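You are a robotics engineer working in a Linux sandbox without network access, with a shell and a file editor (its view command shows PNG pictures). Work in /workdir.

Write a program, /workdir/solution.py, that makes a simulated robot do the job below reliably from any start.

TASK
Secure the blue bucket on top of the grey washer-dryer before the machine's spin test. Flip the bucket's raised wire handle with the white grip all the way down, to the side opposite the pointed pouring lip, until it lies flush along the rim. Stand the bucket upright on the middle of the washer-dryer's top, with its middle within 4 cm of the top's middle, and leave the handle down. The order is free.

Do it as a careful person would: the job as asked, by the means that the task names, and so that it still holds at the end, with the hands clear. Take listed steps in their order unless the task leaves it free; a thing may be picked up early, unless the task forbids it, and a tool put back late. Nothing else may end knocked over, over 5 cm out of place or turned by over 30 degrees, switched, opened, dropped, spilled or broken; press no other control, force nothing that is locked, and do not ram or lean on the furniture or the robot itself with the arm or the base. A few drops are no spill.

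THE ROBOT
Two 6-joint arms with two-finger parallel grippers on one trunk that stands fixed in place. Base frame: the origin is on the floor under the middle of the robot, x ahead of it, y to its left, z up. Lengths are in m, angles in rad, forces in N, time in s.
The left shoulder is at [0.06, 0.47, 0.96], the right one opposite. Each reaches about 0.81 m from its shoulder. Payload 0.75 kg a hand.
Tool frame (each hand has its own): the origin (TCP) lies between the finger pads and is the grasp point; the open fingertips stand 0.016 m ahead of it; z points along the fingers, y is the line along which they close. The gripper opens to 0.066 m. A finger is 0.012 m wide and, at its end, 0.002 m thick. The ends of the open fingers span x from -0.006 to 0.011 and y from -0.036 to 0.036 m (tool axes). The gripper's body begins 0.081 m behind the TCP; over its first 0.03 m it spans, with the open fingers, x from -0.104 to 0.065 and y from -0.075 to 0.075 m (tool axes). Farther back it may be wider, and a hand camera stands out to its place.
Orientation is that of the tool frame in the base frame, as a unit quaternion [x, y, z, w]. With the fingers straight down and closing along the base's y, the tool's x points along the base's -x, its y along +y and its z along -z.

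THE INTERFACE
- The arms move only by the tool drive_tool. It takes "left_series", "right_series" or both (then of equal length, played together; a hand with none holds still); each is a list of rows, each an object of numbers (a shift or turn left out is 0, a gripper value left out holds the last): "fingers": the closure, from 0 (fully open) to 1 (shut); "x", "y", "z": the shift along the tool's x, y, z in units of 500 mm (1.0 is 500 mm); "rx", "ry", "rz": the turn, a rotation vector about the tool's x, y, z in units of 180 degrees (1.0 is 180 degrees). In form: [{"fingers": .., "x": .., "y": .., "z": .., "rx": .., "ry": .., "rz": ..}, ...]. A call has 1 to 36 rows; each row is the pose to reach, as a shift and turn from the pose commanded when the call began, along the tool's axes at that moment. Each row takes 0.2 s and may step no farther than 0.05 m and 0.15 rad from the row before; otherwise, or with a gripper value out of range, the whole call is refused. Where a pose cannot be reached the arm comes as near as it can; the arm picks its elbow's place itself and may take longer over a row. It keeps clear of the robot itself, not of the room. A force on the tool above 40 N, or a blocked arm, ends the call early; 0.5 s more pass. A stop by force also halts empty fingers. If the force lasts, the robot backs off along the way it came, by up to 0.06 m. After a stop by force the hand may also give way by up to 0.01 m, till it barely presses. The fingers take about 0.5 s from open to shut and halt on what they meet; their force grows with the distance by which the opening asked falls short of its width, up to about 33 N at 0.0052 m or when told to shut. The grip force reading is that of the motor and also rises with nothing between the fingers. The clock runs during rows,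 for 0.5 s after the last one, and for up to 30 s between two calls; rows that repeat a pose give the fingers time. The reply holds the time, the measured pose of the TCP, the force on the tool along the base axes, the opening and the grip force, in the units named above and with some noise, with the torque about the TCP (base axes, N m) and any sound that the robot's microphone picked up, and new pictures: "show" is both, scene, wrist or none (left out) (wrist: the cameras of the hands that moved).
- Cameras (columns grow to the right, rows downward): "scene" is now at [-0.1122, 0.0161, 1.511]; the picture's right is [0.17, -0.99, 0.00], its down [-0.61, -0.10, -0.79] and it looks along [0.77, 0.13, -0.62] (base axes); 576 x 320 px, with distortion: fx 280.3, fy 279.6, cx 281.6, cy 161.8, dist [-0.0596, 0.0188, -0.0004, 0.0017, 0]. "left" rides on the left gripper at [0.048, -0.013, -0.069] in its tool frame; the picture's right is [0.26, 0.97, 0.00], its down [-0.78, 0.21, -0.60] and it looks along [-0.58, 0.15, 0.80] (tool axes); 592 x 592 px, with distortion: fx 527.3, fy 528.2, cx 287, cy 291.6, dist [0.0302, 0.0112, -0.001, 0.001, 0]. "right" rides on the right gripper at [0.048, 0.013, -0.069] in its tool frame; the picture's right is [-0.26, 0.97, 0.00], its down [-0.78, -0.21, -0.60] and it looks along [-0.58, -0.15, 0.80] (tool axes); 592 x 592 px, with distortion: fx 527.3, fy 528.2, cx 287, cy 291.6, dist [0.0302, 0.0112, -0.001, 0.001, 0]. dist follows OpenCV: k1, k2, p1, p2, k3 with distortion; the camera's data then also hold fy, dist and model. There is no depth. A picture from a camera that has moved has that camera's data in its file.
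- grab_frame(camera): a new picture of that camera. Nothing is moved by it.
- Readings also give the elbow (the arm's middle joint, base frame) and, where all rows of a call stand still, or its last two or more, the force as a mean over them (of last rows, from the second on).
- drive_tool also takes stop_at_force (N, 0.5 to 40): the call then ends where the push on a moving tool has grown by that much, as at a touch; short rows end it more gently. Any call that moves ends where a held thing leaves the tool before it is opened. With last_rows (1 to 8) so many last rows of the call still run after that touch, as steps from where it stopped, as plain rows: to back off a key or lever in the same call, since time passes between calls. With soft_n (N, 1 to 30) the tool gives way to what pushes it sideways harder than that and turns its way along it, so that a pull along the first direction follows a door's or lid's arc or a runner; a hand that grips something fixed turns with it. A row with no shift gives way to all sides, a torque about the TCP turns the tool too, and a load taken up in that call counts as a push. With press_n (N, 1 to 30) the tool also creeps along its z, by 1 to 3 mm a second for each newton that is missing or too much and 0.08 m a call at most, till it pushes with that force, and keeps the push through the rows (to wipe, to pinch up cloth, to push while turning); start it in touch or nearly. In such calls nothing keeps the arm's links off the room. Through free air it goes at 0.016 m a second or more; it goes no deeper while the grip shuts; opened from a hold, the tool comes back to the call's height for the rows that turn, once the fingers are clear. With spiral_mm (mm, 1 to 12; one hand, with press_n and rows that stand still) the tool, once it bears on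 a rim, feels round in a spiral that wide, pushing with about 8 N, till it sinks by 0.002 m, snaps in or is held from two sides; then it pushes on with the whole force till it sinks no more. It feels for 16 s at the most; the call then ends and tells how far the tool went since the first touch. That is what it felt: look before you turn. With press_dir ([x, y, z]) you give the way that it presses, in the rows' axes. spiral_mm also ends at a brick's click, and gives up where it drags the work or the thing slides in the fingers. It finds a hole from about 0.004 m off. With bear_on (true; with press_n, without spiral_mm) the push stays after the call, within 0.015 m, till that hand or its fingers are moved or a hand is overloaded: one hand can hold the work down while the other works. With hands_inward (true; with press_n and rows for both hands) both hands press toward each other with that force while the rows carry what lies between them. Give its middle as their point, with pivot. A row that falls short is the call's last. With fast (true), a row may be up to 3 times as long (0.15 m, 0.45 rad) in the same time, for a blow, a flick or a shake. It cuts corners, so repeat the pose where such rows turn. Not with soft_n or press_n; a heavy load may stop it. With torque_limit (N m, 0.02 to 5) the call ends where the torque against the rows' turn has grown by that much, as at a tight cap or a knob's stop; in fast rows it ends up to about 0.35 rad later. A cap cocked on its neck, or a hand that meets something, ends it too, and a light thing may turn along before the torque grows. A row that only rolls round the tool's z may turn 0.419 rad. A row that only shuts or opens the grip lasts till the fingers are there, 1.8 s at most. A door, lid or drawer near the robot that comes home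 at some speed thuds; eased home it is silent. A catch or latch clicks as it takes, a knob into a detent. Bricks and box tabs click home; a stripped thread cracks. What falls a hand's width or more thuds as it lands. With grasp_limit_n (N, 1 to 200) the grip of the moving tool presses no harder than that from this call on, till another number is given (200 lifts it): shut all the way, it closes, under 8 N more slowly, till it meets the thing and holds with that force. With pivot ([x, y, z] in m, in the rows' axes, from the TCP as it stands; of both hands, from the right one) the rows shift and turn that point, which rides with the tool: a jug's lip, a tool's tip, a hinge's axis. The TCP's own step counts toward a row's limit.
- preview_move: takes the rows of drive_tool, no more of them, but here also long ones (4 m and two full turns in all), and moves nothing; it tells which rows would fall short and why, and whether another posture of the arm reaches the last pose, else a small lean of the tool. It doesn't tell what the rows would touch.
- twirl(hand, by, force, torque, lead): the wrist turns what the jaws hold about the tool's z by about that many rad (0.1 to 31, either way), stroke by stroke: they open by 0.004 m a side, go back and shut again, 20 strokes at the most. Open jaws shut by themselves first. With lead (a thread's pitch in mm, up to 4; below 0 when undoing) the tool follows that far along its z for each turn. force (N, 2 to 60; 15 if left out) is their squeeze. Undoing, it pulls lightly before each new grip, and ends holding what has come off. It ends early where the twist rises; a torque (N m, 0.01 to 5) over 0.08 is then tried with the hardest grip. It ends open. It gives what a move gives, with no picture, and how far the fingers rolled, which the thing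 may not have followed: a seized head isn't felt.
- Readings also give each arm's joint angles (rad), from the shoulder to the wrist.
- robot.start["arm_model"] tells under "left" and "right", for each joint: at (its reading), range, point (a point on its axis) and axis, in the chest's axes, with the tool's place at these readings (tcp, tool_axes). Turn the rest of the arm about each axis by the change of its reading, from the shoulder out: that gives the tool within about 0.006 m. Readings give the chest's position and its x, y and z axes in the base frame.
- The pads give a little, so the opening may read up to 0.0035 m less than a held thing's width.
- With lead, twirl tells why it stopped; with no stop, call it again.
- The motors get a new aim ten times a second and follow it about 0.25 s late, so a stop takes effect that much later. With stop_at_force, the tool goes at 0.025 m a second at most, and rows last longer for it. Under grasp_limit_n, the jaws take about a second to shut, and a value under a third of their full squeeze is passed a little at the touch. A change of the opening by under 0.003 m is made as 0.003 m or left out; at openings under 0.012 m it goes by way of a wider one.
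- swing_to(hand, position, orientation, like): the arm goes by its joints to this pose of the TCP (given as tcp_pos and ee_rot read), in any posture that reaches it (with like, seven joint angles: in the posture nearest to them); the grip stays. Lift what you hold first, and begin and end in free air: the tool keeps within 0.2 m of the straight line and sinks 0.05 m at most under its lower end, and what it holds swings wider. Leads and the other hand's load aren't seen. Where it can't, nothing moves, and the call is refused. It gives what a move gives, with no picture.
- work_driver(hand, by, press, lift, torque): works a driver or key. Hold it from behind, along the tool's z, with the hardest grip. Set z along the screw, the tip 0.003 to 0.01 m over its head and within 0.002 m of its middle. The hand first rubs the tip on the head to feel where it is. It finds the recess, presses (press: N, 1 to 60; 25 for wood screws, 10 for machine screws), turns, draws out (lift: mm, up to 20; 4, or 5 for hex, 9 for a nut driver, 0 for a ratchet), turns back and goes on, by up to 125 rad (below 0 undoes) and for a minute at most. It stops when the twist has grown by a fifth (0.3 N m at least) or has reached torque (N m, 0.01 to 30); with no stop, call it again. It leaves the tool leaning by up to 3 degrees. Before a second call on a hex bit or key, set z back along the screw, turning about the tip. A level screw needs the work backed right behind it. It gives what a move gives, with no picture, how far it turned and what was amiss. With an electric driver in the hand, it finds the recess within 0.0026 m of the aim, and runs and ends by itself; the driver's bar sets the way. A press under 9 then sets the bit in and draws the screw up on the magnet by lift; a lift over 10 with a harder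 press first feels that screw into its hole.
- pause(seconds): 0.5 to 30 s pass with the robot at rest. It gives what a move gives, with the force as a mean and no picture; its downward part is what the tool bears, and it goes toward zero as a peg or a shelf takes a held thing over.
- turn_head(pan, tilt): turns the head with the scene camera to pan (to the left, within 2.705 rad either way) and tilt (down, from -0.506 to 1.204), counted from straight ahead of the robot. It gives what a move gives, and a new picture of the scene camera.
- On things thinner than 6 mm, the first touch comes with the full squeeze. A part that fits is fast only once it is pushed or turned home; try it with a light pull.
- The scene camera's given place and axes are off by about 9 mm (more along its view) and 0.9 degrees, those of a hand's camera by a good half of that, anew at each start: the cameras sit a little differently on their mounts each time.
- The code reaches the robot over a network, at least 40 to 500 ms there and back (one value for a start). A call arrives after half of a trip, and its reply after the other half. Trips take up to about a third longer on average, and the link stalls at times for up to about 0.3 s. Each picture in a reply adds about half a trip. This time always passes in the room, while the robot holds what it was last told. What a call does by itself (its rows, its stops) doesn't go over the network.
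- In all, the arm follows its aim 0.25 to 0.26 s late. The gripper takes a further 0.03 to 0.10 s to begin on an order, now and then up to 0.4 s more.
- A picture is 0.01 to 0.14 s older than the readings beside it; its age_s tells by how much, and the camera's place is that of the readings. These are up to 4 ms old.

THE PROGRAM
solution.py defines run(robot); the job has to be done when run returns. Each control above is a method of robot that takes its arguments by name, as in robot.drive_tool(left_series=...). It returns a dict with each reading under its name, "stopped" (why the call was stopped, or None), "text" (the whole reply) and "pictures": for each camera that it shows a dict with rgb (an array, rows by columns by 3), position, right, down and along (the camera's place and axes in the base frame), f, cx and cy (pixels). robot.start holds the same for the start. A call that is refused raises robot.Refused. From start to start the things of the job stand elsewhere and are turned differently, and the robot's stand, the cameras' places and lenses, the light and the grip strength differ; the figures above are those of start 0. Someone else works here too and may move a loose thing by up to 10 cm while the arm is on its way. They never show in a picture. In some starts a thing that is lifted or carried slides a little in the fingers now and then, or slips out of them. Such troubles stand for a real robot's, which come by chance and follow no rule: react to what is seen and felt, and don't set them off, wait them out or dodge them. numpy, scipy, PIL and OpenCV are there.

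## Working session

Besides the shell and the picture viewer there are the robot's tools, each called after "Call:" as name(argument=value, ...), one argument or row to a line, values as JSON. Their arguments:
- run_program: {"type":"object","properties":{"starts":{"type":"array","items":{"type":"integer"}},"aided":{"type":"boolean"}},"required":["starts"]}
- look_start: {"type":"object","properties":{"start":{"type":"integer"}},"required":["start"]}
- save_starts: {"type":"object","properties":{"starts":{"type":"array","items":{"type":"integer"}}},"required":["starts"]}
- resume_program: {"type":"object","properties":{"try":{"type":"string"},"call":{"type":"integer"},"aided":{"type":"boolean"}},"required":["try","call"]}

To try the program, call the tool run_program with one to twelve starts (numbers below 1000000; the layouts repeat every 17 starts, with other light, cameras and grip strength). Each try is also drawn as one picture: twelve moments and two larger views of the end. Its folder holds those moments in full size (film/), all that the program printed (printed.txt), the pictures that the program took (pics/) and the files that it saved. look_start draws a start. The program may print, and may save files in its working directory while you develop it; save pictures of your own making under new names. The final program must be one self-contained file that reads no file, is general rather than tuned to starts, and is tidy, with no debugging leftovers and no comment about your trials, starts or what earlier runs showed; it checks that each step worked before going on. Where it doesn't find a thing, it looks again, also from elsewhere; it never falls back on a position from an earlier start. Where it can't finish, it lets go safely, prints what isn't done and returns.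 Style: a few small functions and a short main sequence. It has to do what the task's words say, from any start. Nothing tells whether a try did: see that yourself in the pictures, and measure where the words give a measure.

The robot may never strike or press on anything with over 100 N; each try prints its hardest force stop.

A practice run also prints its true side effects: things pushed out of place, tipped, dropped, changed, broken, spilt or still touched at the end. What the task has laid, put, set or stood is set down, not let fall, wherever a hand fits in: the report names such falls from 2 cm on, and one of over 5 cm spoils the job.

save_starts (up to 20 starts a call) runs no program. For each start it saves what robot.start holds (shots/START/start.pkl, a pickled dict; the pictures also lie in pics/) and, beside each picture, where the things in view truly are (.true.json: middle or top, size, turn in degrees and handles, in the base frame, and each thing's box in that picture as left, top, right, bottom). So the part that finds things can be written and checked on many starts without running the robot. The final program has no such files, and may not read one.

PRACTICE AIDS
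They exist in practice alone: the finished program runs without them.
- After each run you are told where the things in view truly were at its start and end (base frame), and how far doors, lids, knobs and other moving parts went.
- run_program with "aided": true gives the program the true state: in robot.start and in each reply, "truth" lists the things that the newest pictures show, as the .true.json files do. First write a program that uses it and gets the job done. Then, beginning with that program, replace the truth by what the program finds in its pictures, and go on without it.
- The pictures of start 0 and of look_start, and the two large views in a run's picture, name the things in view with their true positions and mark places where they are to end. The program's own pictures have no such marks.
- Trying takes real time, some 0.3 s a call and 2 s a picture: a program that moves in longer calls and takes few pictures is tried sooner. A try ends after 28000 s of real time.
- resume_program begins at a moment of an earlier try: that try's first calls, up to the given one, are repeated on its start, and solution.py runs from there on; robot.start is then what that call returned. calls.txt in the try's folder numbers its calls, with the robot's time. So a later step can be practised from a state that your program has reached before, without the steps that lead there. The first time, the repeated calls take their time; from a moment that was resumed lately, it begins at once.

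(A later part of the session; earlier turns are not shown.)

View /workdir/runs/025_start1009/film.png

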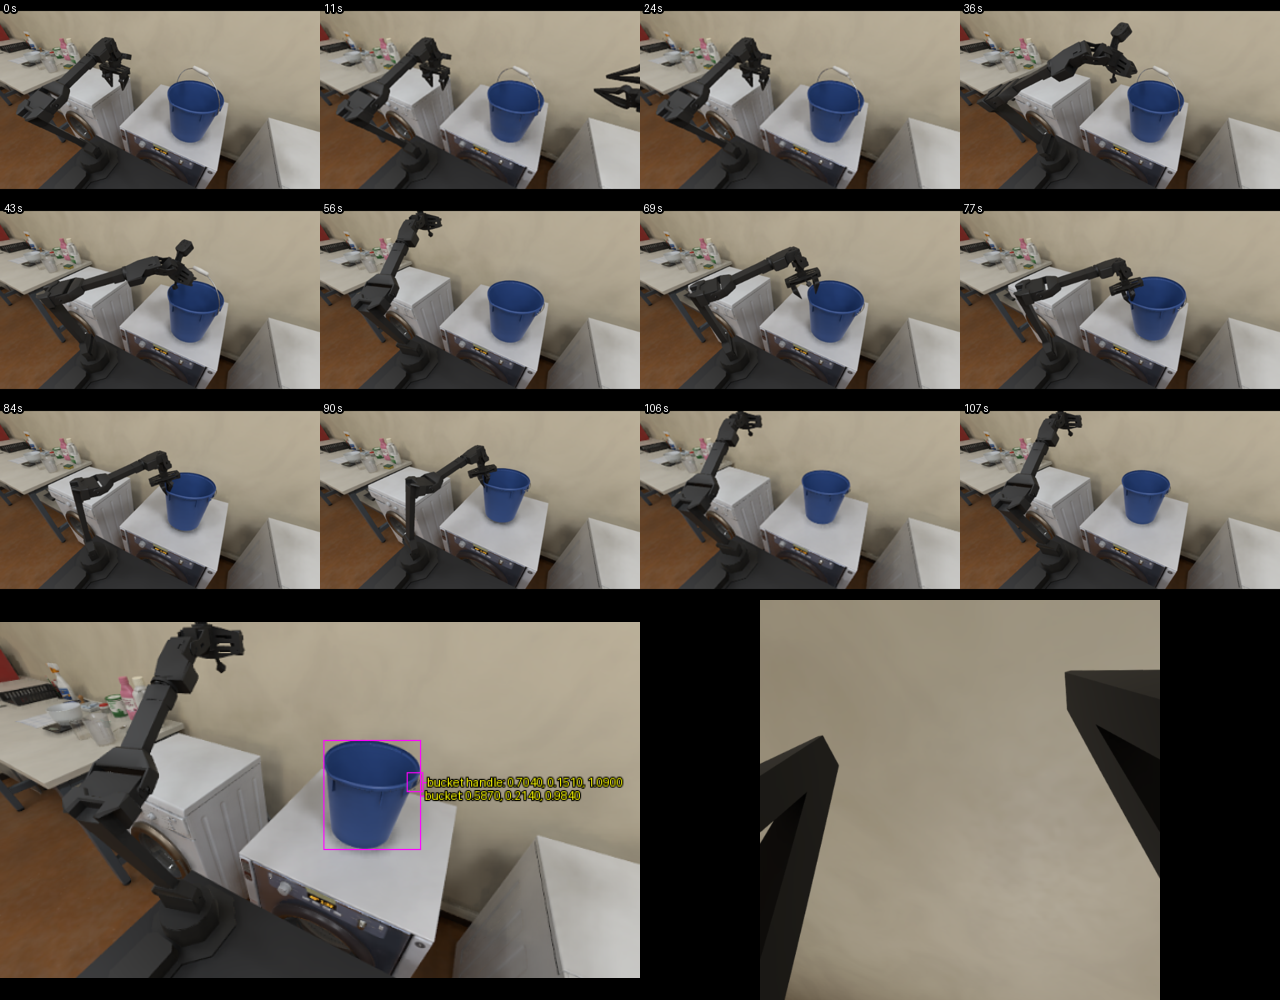

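Call:
run_program(
  starts=[1012,1013,1014,1015,1016,20417,31388,47202,58831,602114,733019,904455],
)

```text
start 1012: the program ran to its end; ended at 80 s after 36 calls; force stops 0; side effects: none; picture: runs/026_start1012/film.png
truly, at the start (base frame, m): bucket handle middle [0.422, 0.023, 1.23], turned to 0.0 degrees (shut 93.0, open -93.0); bucket middle [0.422, 0.023, 0.984], turned 72.0 degrees; grey washer-dryer power button middle [0.287, 0.341, 0.817], slid to -0.0 (shut 0.0, open 0.002); masking tape strip middle [0.318, -0.528, 0.792], turned -90.0 degrees; white washer soap drawer middle [0.373, -0.518, 0.77], slid to 0.0 (shut 0.0, open 0.17); grey washer-dryer program dial middle [0.277, 0.286, 0.797], turned to 45.0 degrees (shut 0.0, open 315.0); masking tape strip middle [0.288, 0.171, 0.831], turned -90.0 degrees
truly, at the end (base frame, m): bucket handle middle [0.713, 0.134, 1.09], turned to 93.0 degrees (shut 93.0, open -93.0); bucket middle [0.585, 0.166, 0.984], turned 76.0 degrees; masking tape strip middle [0.318, -0.528, 0.792], turned -90.0 degrees; white washer soap drawer middle [0.373, -0.518, 0.77], slid to 0.0 (shut 0.0, open 0.17)
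truly, parts that move: bucket handle turns from 93 (shut) to -93 (open) degrees: 0 at the start, 0 to 93 on the way, 93 at the end; grey washer-dryer power button slides from 0 (shut) to 2 (open) mm: -0 at the start, -0 to -0 on the way, -0 at the end; white washer soap drawer slides from 0 (shut) to 170 (open) mm: 0 at the start, 0 to 0 on the way, 0 at the end; grey washer-dryer program dial turns from 0 (shut) to 315 (open) degrees: 45 at the start, 45 to 45 on the way, 45 at the end; grey washer-dryer drum light button slides from 0 (shut) to 2 (open) mm: -0 at the start, -0 to -0 on the way, -0 at the end; grey washer-dryer spin dial turns from -90 (shut) to 90 (open) degrees: 30 at the start, 30 to 30 on the way, 30 at the end; grey washer-dryer start button slides from 0 (shut) to 2 (open) mm: -0 at the start, -0 to -0 on the way, -0 at the end; grey washer-dryer prewash button slides from 0 (shut) to 2 (open) mm: -0 at the start, -0 to -0 on the way, -0 at the end

start 1013: the program ran to its end; ended at 79 s after 42 calls; force stops 0; side effects: none; picture: runs/026_start1013/film.png
truly, at the start (base frame, m): bucket handle middle [0.483, 0.174, 1.23], turned to 0.0 degrees (shut 93.0, open -93.0); bucket middle [0.483, 0.174, 0.984], turned -5.0 degrees; masking tape strip middle [0.318, -0.478, 0.792], turned -90.0 degrees; grey washer-dryer program dial middle [0.277, 0.336, 0.797], turned to 45.0 degrees (shut 0.0, open 315.0); white washer soap drawer middle [0.373, -0.468, 0.77], slid to 0.0 (shut 0.0, open 0.17); masking tape strip middle [0.288, 0.221, 0.831], turned -90.0 degrees; white washer program dial middle [0.308, -0.669, 0.777], turned to 108.0 degrees (shut 0.0, open 324.0)
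truly, at the end (base frame, m): bucket handle middle [0.562, 0.086, 1.09], turned to 93.0 degrees (shut 93.0, open -93.0); bucket middle [0.583, 0.218, 0.984], turned -9.0 degrees; grey washer-dryer top top [0.601, 0.215, 0.852], turned -90.0 degrees; masking tape strip middle [0.318, -0.478, 0.792], turned -90.0 degrees; white washer soap drawer middle [0.373, -0.468, 0.77], slid to 0.0 (shut 0.0, open 0.17); white washer program dial middle [0.308, -0.669, 0.777], turned to 108.0 degrees (shut 0.0, open 324.0)
truly, parts that move: bucket handle turns from 93 (shut) to -93 (open) degrees: 0 at the start, 0 to 93 on the way, 93 at the end; grey washer-dryer program dial turns from 0 (shut) to 315 (open) degrees: 45 at the start, 45 to 45 on the way, 45 at the end; white washer soap drawer slides from 0 (shut) to 170 (open) mm: 0 at the start, 0 to 0 on the way, 0 at the end; white washer program dial turns from 0 (shut) to 324 (open) degrees: 108 at the start, 108 to 108 on the way, 108 at the end; grey washer-dryer spin dial turns from -90 (shut) to 90 (open) degrees: 30 at the start, 30 to 30 on the way, 30 at the end
Trouble: the bucket has been moved

start 1014: the program ran to its end; ended at 76 s after 37 calls; force stops 0; side effects: none; picture: runs/026_start1014/film.png
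truly, at the start (base frame, m): bucket handle middle [0.447, 0.07, 1.23], turned to 0.0 degrees (shut 93.0, open -93.0); bucket middle [0.447, 0.07, 0.984], turned 150.0 degrees; masking tape strip middle [0.318, -0.478, 0.792], turned -90.0 degrees; grey washer-dryer program dial middle [0.277, 0.336, 0.797], turned to 45.0 degrees (shut 0.0, open 315.0); white washer soap drawer middle [0.373, -0.468, 0.77], slid to 0.0 (shut 0.0, open 0.17); masking tape strip middle [0.288, 0.221, 0.831], turned -90.0 degrees; white washer program dial middle [0.308, -0.669, 0.777], turned to 108.0 degrees (shut 0.0, open 324.0)
truly, at the end (base frame, m): bucket handle middle [0.651, 0.331, 1.09], turned to 93.0 degrees (shut 93.0, open -93.0); bucket middle [0.584, 0.217, 0.984], turned 150.0 degrees; masking tape strip middle [0.318, -0.478, 0.792], turned -90.0 degrees; white washer soap drawer middle [0.373, -0.468, 0.77], slid to 0.0 (shut 0.0, open 0.17); white washer program dial middle [0.308, -0.669, 0.777], turned to 108.0 degrees (shut 0.0, open 324.0)
truly, parts that move: bucket handle turns from 93 (shut) to -93 (open) degrees: 0 at the start, 0 to 93 on the way, 93 at the end; grey washer-dryer program dial turns from 0 (shut) to 315 (open) degrees: 45 at the start, 45 to 45 on the way, 45 at the end; white washer soap drawer slides from 0 (shut) to 170 (open) mm: 0 at the start, 0 to 0 on the way, 0 at the end; white washer program dial turns from 0 (shut) to 324 (open) degrees: 108 at the start, 108 to 108 on the way, 108 at the end; grey washer-dryer spin dial turns from -90 (shut) to 90 (open) degrees: 30 at the start, 30 to 30 on the way, 30 at the end; grey washer-dryer drum light button slides from 0 (shut) to 2 (open) mm: -0 at the start, -0 to -0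 on the way, -0 at the end; grey washer-dryer start button slides from 0 (shut) to 2 (open) mm: -0 at the start, -0 to -0 on the way, -0 at the end; grey washer-dryer prewash button slides from 0 (shut) to 2 (open) mm: -0 at the start, -0 to -0 on the way, -0 at the end

start 1015: the program ran to its end; ended at 92 s after 44 calls; force stops 0; side effects: none; picture: runs/026_start1015/film.png
truly, at the start (base frame, m): bucket handle middle [0.513, 0.064, 1.23], turned to 0.0 degrees (shut 93.0, open -93.0); bucket middle [0.513, 0.064, 0.984], turned -37.0 degrees; masking tape strip middle [0.318, -0.528, 0.792], turned -90.0 degrees; white washer soap drawer middle [0.373, -0.518, 0.77], slid to 0.0 (shut 0.0, open 0.17); grey washer-dryer program dial middle [0.277, 0.286, 0.797], turned to 45.0 degrees (shut 0.0, open 315.0); masking tape strip middle [0.288, 0.171, 0.831], turned -90.0 degrees
truly, at the end (base frame, m): bucket handle middle [0.543, 0.033, 1.09], turned to 93.0 degrees (shut 93.0, open -93.0); bucket middle [0.587, 0.158, 0.984], turned -19.0 degrees; grey washer-dryer top top [0.601, 0.165, 0.852], turned -90.0 degrees; masking tape strip middle [0.318, -0.528, 0.792], turned -90.0 degrees; white washer soap drawer middle [0.373, -0.518, 0.77], slid to 0.0 (shut 0.0, open 0.17)
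truly, parts that move: bucket handle turns from 93 (shut) to -93 (open) degrees: 0 at the start, 0 to 93 on the way, 93 at the end; white washer soap drawer slides from 0 (shut) to 170 (open) mm: 0 at the start, 0 to 0 on the way, 0 at the end; grey washer-dryer program dial turns from 0 (shut) to 315 (open) degrees: 45 at the start, 45 to 45 on the way, 45 at the end; grey washer-dryer drum light button slides from 0 (shut) to 2 (open) mm: -0 at the start, -0 to -0 on the way, -0 at the end; grey washer-dryer prewash button slides from 0 (shut) to 2 (open) mm: -0 at the start, -0 to -0 on the way, -0 at the end; grey washer-dryer start button slides from 0 (shut) to 2 (open) mm: -0 at the start, -0 to -0 on the way, -0 at the end; grey washer-dryer spin dial turns from -90 (shut) to 90 (open) degrees: 30 at the start, 30 to 30 on the way, 30 at the end

start 1016: the program ran to its end; ended at 91 s after 44 calls; force stops 0; side effects: none; picture: runs/026_start1016/film.png
truly, at the start (base frame, m): bucket handle middle [0.507, 0.154, 1.23], turned to 0.0 degrees (shut 93.0, open -93.0); bucket middle [0.507, 0.154, 0.984], turned -36.0 degrees; masking tape strip middle [0.318, -0.478, 0.792], turned -90.0 degrees; grey washer-dryer program dial middle [0.277, 0.336, 0.797], turned to 45.0 degrees (shut 0.0, open 315.0); white washer soap drawer middle [0.373, -0.468, 0.77], slid to 0.0 (shut 0.0, open 0.17); masking tape strip middle [0.288, 0.221, 0.831], turned -90.0 degrees; white washer program dial middle [0.308, -0.669, 0.777], turned to 108.0 degrees (shut 0.0, open 324.0)
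truly, at the end (base frame, m): bucket handle middle [0.511, 0.107, 1.09], turned to 93.0 degrees (shut 93.0, open -93.0); bucket middle [0.584, 0.217, 0.984], turned -34.0 degrees; masking tape strip middle [0.318, -0.478, 0.792], turned -90.0 degrees; white washer soap drawer middle [0.373, -0.468, 0.77], slid to 0.0 (shut 0.0, open 0.17); white washer program dial middle [0.308, -0.669, 0.777], turned to 108.0 degrees (shut 0.0, open 324.0)
truly, parts that move: bucket handle turns from 93 (shut) to -93 (open) degrees: 0 at the start, 0 to 93 on the way, 93 at the end; grey washer-dryer program dial turns from 0 (shut) to 315 (open) degrees: 45 at the start, 45 to 45 on the way, 45 at the end; white washer soap drawer slides from 0 (shut) to 170 (open) mm: 0 at the start, 0 to 0 on the way, 0 at the end; white washer program dial turns from 0 (shut) to 324 (open) degrees: 108 at the start, 108 to 108 on the way, 108 at the end; grey washer-dryer drum light button slides from 0 (shut) to 2 (open) mm: -0 at the start, -0 to -0 on the way, -0 at the end; grey washer-dryer spin dial turns from -90 (shut) to 90 (open) degrees: 30 at the start, 30 to 30 on the way, 30 at the end

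start 20417: the program ran to its end; ended at 107 s after 45 calls; force stops 0; side effects: none; picture: runs/026_start20417/film.png
truly, at the start (base frame, m): bucket handle middle [0.466, 0.072, 1.23], turned to 0.0 degrees (shut 93.0, open -93.0); bucket middle [0.466, 0.072, 0.984], turned -72.0 degrees; grey washer-dryer power button middle [0.337, 0.391, 0.817], slid to -0.0 (shut 0.0, open 0.002); masking tape strip middle [0.368, -0.478, 0.792], turned -90.0 degrees; grey washer-dryer program dial middle [0.327, 0.336, 0.797], turned to 45.0 degrees (shut 0.0, open 315.0); white washer soap drawer middle [0.423, -0.468, 0.77], slid to 0.0 (shut 0.0, open 0.17); masking tape strip middle [0.338, 0.221, 0.831], turned -90.0 degrees; white washer program dial middle [0.358, -0.669, 0.777], turned to 108.0 degrees (shut 0.0, open 324.0)
truly, at the end (base frame, m): bucket handle middle [0.546, 0.107, 1.09], turned to 93.0 degrees (shut 93.0, open -93.0); bucket middle [0.629, 0.21, 0.984], turned -39.0 degrees; masking tape strip middle [0.368, -0.478, 0.792], turned -90.0 degrees; white washer soap drawer middle [0.423, -0.468, 0.77], slid to 0.0 (shut 0.0, open 0.17); white washer program dial middle [0.358, -0.669, 0.777], turned to 108.0 degrees (shut 0.0, open 324.0)
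truly, parts that move: bucket handle turns from 93 (shut) to -93 (open) degrees: 0 at the start, 0 to 93 on the way, 93 at the end; grey washer-dryer power button slides from 0 (shut) to 2 (open) mm: -0 at the start, -0 to -0 on the way, -0 at the end; grey washer-dryer program dial turns from 0 (shut) to 315 (open) degrees: 45 at the start, 45 to 45 on the way, 45 at the end; white washer soap drawer slides from 0 (shut) to 170 (open) mm: 0 at the start, 0 to 0 on the way, 0 at the end; white washer program dial turns from 0 (shut) to 324 (open) degrees: 108 at the start, 108 to 108 on the way, 108 at the end; grey washer-dryer drum light button slides from 0 (shut) to 2 (open) mm: -0 at the start, -0 to -0 on the way, -0 at the end; grey washer-dryer spin dial turns from -90 (shut) to 90 (open) degrees: 30 at the start, 30 to 30 on the way, 30 at the end; grey washer-dryer start button slides from 0 (shut) to 2 (open) mm: -0 at the start, -0 to -0 on the way, -0 at the end

start 31388: the program ran to its end; ended at 92 s after 45 calls; force stops 0; side effects: none; picture: runs/026_start31388/film.png
truly, at the start (base frame, m): bucket handle middle [0.476, 0.128, 1.23], turned to 0.0 degrees (shut 93.0, open -93.0); bucket middle [0.476, 0.128, 0.984], turned 59.0 degrees; masking tape strip middle [0.318, -0.478, 0.792], turned -90.0 degrees; grey washer-dryer program dial middle [0.277, 0.336, 0.797], turned to 45.0 degrees (shut 0.0, open 315.0); white washer soap drawer middle [0.373, -0.468, 0.77], slid to 0.0 (shut 0.0, open 0.17); masking tape strip middle [0.288, 0.221, 0.831], turned -90.0 degrees; white washer program dial middle [0.308, -0.669, 0.777], turned to 108.0 degrees (shut 0.0, open 324.0)
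truly, at the end (base frame, m): bucket middle [0.583, 0.213, 0.984], turned 76.0 degrees
truly, parts that move: bucket handle turns from 93 (shut) to -93 (open) degrees: 0 at the start, 0 to 93 on the way, 93 at the end; grey washer-dryer program dial turns from 0 (shut) to 315 (open) degrees: 45 at the start, 45 to 45 on the way, 45 at the end; white washer soap drawer slides from 0 (shut) to 170 (open) mm: 0 at the start, 0 to 0 on the way, 0 at the end; white washer program dial turns from 0 (shut) to 324 (open) degrees: 108 at the start, 108 to 108 on the way, 108 at the end; grey washer-dryer power button slides from 0 (shut) to 2 (open) mm: -0 at the start, -0 to -0 on the way, -0 at the end; grey washer-dryer delay button slides from 0 (shut) to 2 (open) mm: -0 at the start, -0 to -0 on the way, -0 at the end; grey washer-dryer rinse plus button slides from 0 (shut) to 2 (open) mm: -0 at the start, -0 to -0 on the way, -0 at the end; grey washer-dryer prewash button slides from 0 (shut) to 2 (open) mm: -0 at the start, -0 to -0 on the way, -0 at the end

start 47202: the program ran to its end; ended at 81 s after 42 calls; force stops 0; side effects: none; picture: runs/026_start47202/film.png
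truly, at the start (base frame, m): bucket handle middle [0.483, 0.174, 1.23], turned to 0.0 degrees (shut 93.0, open -93.0); bucket middle [0.483, 0.174, 0.984], turned -5.0 degrees; masking tape strip middle [0.318, -0.478, 0.792], turned -90.0 degrees; grey washer-dryer program dial middle [0.277, 0.336, 0.797], turned to 45.0 degrees (shut 0.0, open 315.0); white washer soap drawer middle [0.373, -0.468, 0.77], slid to 0.0 (shut 0.0, open 0.17); masking tape strip middle [0.288, 0.221, 0.831], turned -90.0 degrees; white washer program dial middle [0.308, -0.669, 0.777], turned to 108.0 degrees (shut 0.0, open 324.0)
truly, at the end (base frame, m): bucket handle middle [0.554, 0.088, 1.09], turned to 93.0 degrees (shut 93.0, open -93.0); bucket middle [0.586, 0.217, 0.984], turned -14.0 degrees; masking tape strip middle [0.318, -0.478, 0.792], turned -90.0 degrees; white washer soap drawer middle [0.373, -0.468, 0.77], slid to 0.0 (shut 0.0, open 0.17); white washer program dial middle [0.308, -0.669, 0.777], turned to 108.0 degrees (shut 0.0, open 324.0)
truly, parts that move: bucket handle turns from 93 (shut) to -93 (open) degrees: 0 at the start, 0 to 93 on the way, 93 at the end; grey washer-dryer program dial turns from 0 (shut) to 315 (open) degrees: 45 at the start, 45 to 45 on the way, 45 at the end; white washer soap drawer slides from 0 (shut) to 170 (open) mm: 0 at the start, 0 to 0 on the way, 0 at the end; white washer program dial turns from 0 (shut) to 324 (open) degrees: 108 at the start, 108 to 108 on the way, 108 at the end; grey washer-dryer spin dial turns from -90 (shut) to 90 (open) degrees: 30 at the start, 30 to 30 on the way, 30 at the end
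Trouble: the bucket has been moved

start 58831: the program ran to its end; ended at 84 s after 37 calls; force stops 0; side effects: none; picture: runs/026_start58831/film.png
truly, at the start (base frame, m): bucket handle middle [0.447, 0.07, 1.23], turned to 0.0 degrees (shut 93.0, open -93.0); bucket middle [0.447, 0.07, 0.984], turned 150.0 degrees; masking tape strip middle [0.318, -0.478, 0.792], turned -90.0 degrees; grey washer-dryer program dial middle [0.277, 0.336, 0.797], turned to 45.0 degrees (shut 0.0, open 315.0); white washer soap drawer middle [0.373, -0.468, 0.77], slid to 0.0 (shut 0.0, open 0.17); masking tape strip middle [0.288, 0.221, 0.831], turned -90.0 degrees; white washer program dial middle [0.308, -0.669, 0.777], turned to 108.0 degrees (shut 0.0, open 324.0)
truly, at the end (base frame, m): bucket handle middle [0.655, 0.331, 1.09], turned to 93.0 degrees (shut 93.0, open -93.0); bucket middle [0.588, 0.217, 0.984], turned 149.0 degrees; masking tape strip middle [0.318, -0.478, 0.792], turned -90.0 degrees; white washer soap drawer middle [0.373, -0.468, 0.77], slid to 0.0 (shut 0.0, open 0.17); white washer program dial middle [0.308, -0.669, 0.777], turned to 108.0 degrees (shut 0.0, open 324.0)
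truly, parts that move: bucket handle turns from 93 (shut) to -93 (open) degrees: 0 at the start, 0 to 93 on the way, 93 at the end; grey washer-dryer program dial turns from 0 (shut) to 315 (open) degrees: 45 at the start, 45 to 45 on the way, 45 at the end; white washer soap drawer slides from 0 (shut) to 170 (open) mm: 0 at the start, 0 to 0 on the way, 0 at the end; white washer program dial turns from 0 (shut) to 324 (open) degrees: 108 at the start, 108 to 108 on the way, 108 at the end; grey washer-dryer spin dial turns from -90 (shut) to 90 (open) degrees: 30 at the start, 30 to 30 on the way, 30 at the end; grey washer-dryer drum light button slides from 0 (shut) to 2 (open) mm: -0 at the start, -0 to -0 on the way, -0 at the end; grey washer-dryer start button slides from 0 (shut) to 2 (open) mm: -0 at the start, -0 to -0 on the way, -0 at the end; grey washer-dryer prewash button slides from 0 (shut) to 2 (open) mm: -0 at the start, -0 to -0 on the way, -0 at the end

start 602114: the program ran to its end; ended at 69 s after 36 calls; force stops 0; side effects: none; picture: runs/026_start602114/film.png
truly, at the start (base frame, m): bucket handle middle [0.539, 0.143, 1.23], turned to 0.0 degrees (shut 93.0, open -93.0); bucket middle [0.539, 0.143, 0.984], turned -14.0 degrees; grey washer-dryer power button middle [0.337, 0.391, 0.817], slid to -0.0 (shut 0.0, open 0.002); masking tape strip middle [0.368, -0.478, 0.792], turned -90.0 degrees; grey washer-dryer program dial middle [0.327, 0.336, 0.797], turned to 45.0 degrees (shut 0.0, open 315.0); white washer soap drawer middle [0.423, -0.468, 0.77], slid to 0.0 (shut 0.0, open 0.17); masking tape strip middle [0.338, 0.221, 0.831], turned -90.0 degrees; white washer program dial middle [0.358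, -0.669, 0.777], turned to 108.0 degrees (shut 0.0, open 324.0)
truly, at the end (base frame, m): bucket handle middle [0.643, 0.088, 1.09], turned to 93.0 degrees (shut 93.0, open -93.0); bucket middle [0.633, 0.22, 0.984], turned 4.0 degrees; masking tape strip middle [0.368, -0.478, 0.792], turned -90.0 degrees; white washer soap drawer middle [0.423, -0.468, 0.77], slid to 0.0 (shut 0.0, open 0.17); white washer program dial middle [0.358, -0.669, 0.777], turned to 108.0 degrees (shut 0.0, open 324.0)
truly, parts that move: bucket handle turns from 93 (shut) to -93 (open) degrees: 0 at the start, 0 to 93 on the way, 93 at the end; grey washer-dryer power button slides from 0 (shut) to 2 (open) mm: -0 at the start, -0 to -0 on the way, -0 at the end; grey washer-dryer program dial turns from 0 (shut) to 315 (open) degrees: 45 at the start, 45 to 45 on the way, 45 at the end; white washer soap drawer slides from 0 (shut) to 170 (open) mm: 0 at the start, 0 to 0 on the way, 0 at the end; white washer program dial turns from 0 (shut) to 324 (open) degrees: 108 at the start, 108 to 108 on the way, 108 at the end; grey washer-dryer spin dial turns from -90 (shut) to 90 (open) degrees: 30 at the start, 30 to 30 on the way, 30 at the end

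start 733019: the program ran to its end; ended at 87 s after 44 calls; force stops 0; side effects: none; picture: runs/026_start733019/film.png
truly, at the start (base frame, m): bucket handle middle [0.507, 0.154, 1.23], turned to 0.0 degrees (shut 93.0, open -93.0); bucket middle [0.507, 0.154, 0.984], turned -36.0 degrees; masking tape strip middle [0.318, -0.478, 0.792], turned -90.0 degrees; grey washer-dryer program dial middle [0.277, 0.336, 0.797], turned to 45.0 degrees (shut 0.0, open 315.0); white washer soap drawer middle [0.373, -0.468, 0.77], slid to 0.0 (shut 0.0, open 0.17); masking tape strip middle [0.288, 0.221, 0.831], turned -90.0 degrees; white washer program dial middle [0.308, -0.669, 0.777], turned to 108.0 degrees (shut 0.0, open 324.0)
truly, at the end (base frame, m): bucket handle middle [0.544, 0.095, 1.09], turned to 93.0 degrees (shut 93.0, open -93.0); bucket middle [0.584, 0.222, 0.984], turned -18.0 degrees; grey washer-dryer top top [0.601, 0.215, 0.852], turned -90.0 degrees; masking tape strip middle [0.318, -0.478, 0.792], turned -90.0 degrees; white washer soap drawer middle [0.373, -0.468, 0.77], slid to 0.0 (shut 0.0, open 0.17); white washer program dial middle [0.308, -0.669, 0.777], turned to 108.0 degrees (shut 0.0, open 324.0)
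truly, parts that move: bucket handle turns from 93 (shut) to -93 (open) degrees: 0 at the start, 0 to 93 on the way, 93 at the end; grey washer-dryer program dial turns from 0 (shut) to 315 (open) degrees: 45 at the start, 45 to 45 on the way, 45 at the end; white washer soap drawer slides from 0 (shut) to 170 (open) mm: 0 at the start, 0 to 0 on the way, 0 at the end; white washer program dial turns from 0 (shut) to 324 (open) degrees: 108 at the start, 108 to 108 on the way, 108 at the end; grey washer-dryer drum light button slides from 0 (shut) to 2 (open) mm: -0 at the start, -0 to -0 on the way, -0 at the end; grey washer-dryer spin dial turns from -90 (shut) to 90 (open) degrees: 30 at the start, 30 to 30 on the way, 30 at the end

start 904455: the program ran to its end; ended at 81 s after 36 calls; force stops 0; side effects: none; picture: runs/026_start904455/film.png
truly, at the start (base frame, m): bucket handle middle [0.571, 0.106, 1.23], turned to 0.0 degrees (shut 93.0, open -93.0); bucket middle [0.571, 0.106, 0.984], turned -29.0 degrees; masking tape strip middle [0.318, -0.478, 0.792], turned -90.0 degrees; grey washer-dryer program dial middle [0.277, 0.336, 0.797], turned to 45.0 degrees (shut 0.0, open 315.0); white washer soap drawer middle [0.373, -0.468, 0.77], slid to 0.0 (shut 0.0, open 0.17); masking tape strip middle [0.288, 0.221, 0.831], turned -90.0 degrees; white washer program dial middle [0.308, -0.669, 0.777], turned to 108.0 degrees (shut 0.0, open 324.0)
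truly, at the end (base frame, m): bucket handle middle [0.531, 0.099, 1.09], turned to 93.0 degrees (shut 93.0, open -93.0); bucket middle [0.589, 0.218, 0.984], turned -26.0 degrees; grey washer-dryer top top [0.601, 0.215, 0.852], turned -90.0 degrees; masking tape strip middle [0.318, -0.478, 0.792], turned -90.0 degrees; white washer soap drawer middle [0.373, -0.468, 0.77], slid to 0.0 (shut 0.0, open 0.17); white washer program dial middle [0.308, -0.669, 0.777], turned to 108.0 degrees (shut 0.0, open 324.0)
truly, parts that move: bucket handle turns from 93 (shut) to -93 (open) degrees: 0 at the start, 0 to 93 on the way, 93 at the end; grey washer-dryer program dial turns from 0 (shut) to 315 (open) degrees: 45 at the start, 45 to 45 on the way, 45 at the end; white washer soap drawer slides from 0 (shut) to 170 (open) mm: 0 at the start, 0 to 0 on the way, 0 at the end; white washer program dial turns from 0 (shut) to 324 (open) degrees: 108 at the start, 108 to 108 on the way, 108 at the end; grey washer-dryer start button slides from 0 (shut) to 2 (open) mm: -0 at the start, -0 to -0 on the way, -0 at the end; grey washer-dryer spin dial turns from -90 (shut) to 90 (open) degrees: 30 at the start, 30 to 30 on the way, 30 at the end
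```

```bash
cd /workdir; python - <<'E'
import numpy as np
g={0:(.638,.215),1:(.638,.165),2:(.588,.265),3:(.588,.015),7:(.588,.115),14:(.588,.115),8:(.638,.215),9:(.588,.165),12:(.588,.165),16:(.588,.165)}
e={1000:(.586,.114),1001:(.584,.22),1002:(.588,.17),1003:(.633,.21),1004:(.647,.165),1005:(.583,.269),1006:(.592,.016),1007:(.581,.208),1008:(.585,.22),1009:(.587,.214),1010:(.585,.115),1011:(.632,.213),
1012:(.585,.166),1013:(.583,.218),1014:(.584,.217),1015:(.587,.158),1016:(.584,.217),20417:(.629,.21),31388:(.583,.213),47202:(.586,.217),58831:(.588,.217),602114:(.633,.22),733019:(.584,.222),904455:(.589,.218)}
a=[];b=[]
for s,p in e.items():
    G=np.array(g.get(s%17,(.588,.215))); a.append(np.linalg.norm(p-G)); b.append(np.linalg.norm(p-G-[.013,0]))
print(len({s%17 for s in e}),'layouts; max off',max(a),'; max off listed top',max(b))
E
grep -H . runs/02[56]_*/printed.txt; cmp solution.py runs/026_start1012/solution.py && echo same file; grep -nE "open\(|imwrite|DEBUG|truth|pickle" solution.py; cat runs/026_start47202/calls.txt | cut -c1-160 | head -50
```

```text
17 layouts; max off 0.010295630140987009 ; max off listed top 0.022561028345356962
runs/026_start1013/printed.txt:Trouble: the bucket has been moved
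runs/026_start47202/printed.txt:Trouble: the bucket has been moved
same file
1 0.1 s grab_frame
2 2.5 s drive_tool
3 7.5 s drive_tool
4 7.6 s grab_frame
5 9.7 s drive_tool
6 9.8 s grab_frame
7 12.7 s drive_tool
8 12.8 s grab_frame
9 16.8 s drive_tool
10 20.0 s drive_tool
11 25.6 s drive_tool
12 25.7 s grab_frame
13 28.1 s drive_tool
14 34.1 s drive_tool
15 34.2 s grab_frame
16 36.5 s drive_tool
17 42.9 s drive_tool
18 43.0 s grab_frame
19 45.0 s drive_tool
20 50.6 s drive_tool
21 50.7 s grab_frame
22 53.0 s drive_tool
23 53.1 s grab_frame
24 53.2 s grab_frame
25 56.2 s drive_tool
26 56.3 s grab_frame
27 57.8 s drive_tool
28 59.6 s drive_tool
29 59.7 s grab_frame
30 62.4 s drive_tool
31 62.5 s grab_frame
32 65.8 s drive_tool
33 65.9 s grab_frame
34 68.4 s drive_tool
35 68.5 s grab_frame
36 69.6 s drive_tool
37 69.7 s grab_frame
38 72.2 s drive_tool
39 73.6 s drive_tool
40 75.8 s drive_tool
41 81.0 s drive_tool
42 81.1 s grab_frame
```

View /workdir/runs/026_start47202/film.png

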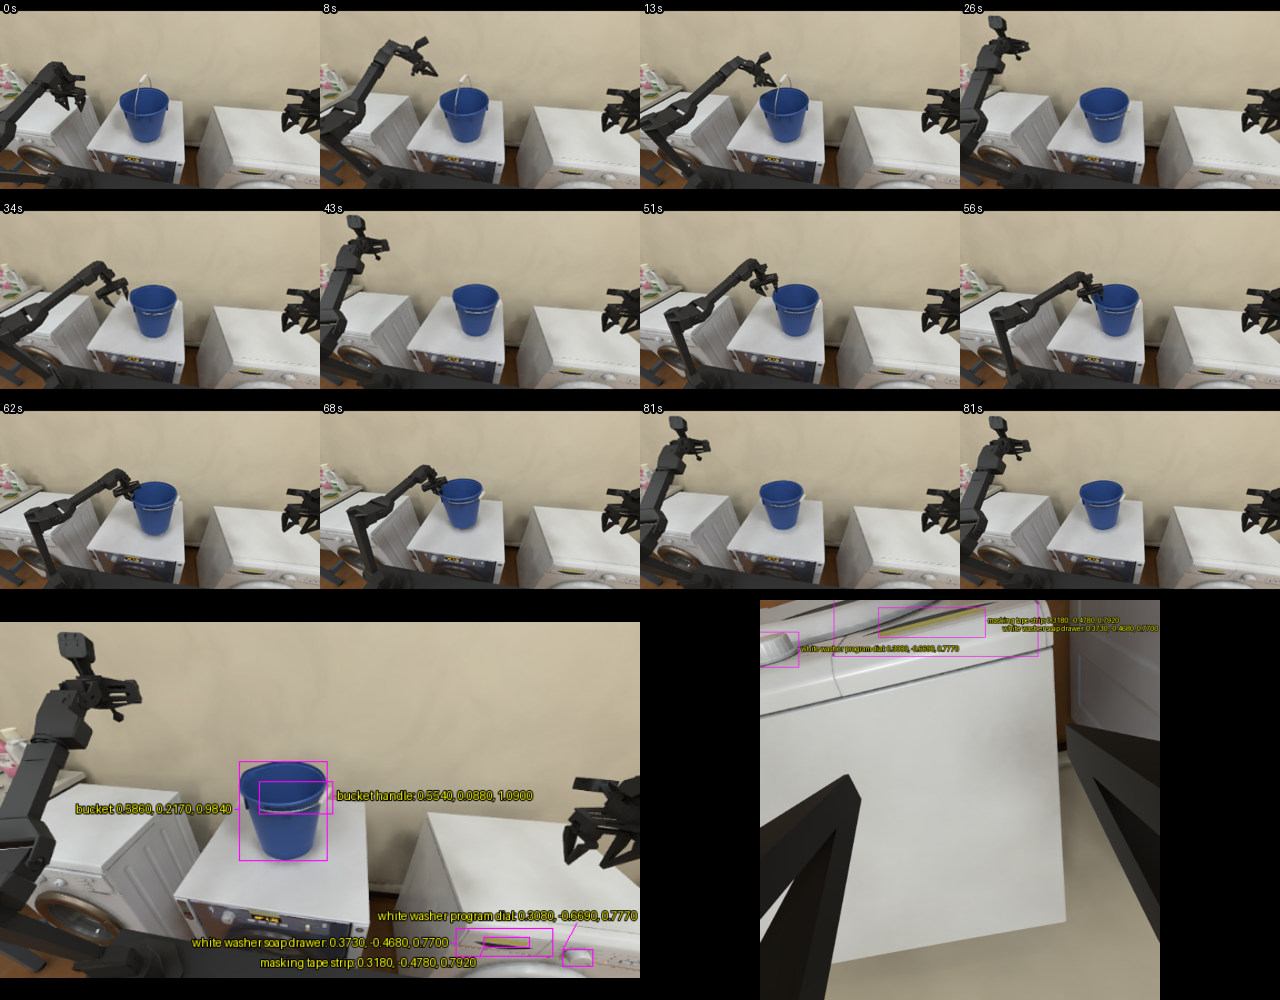

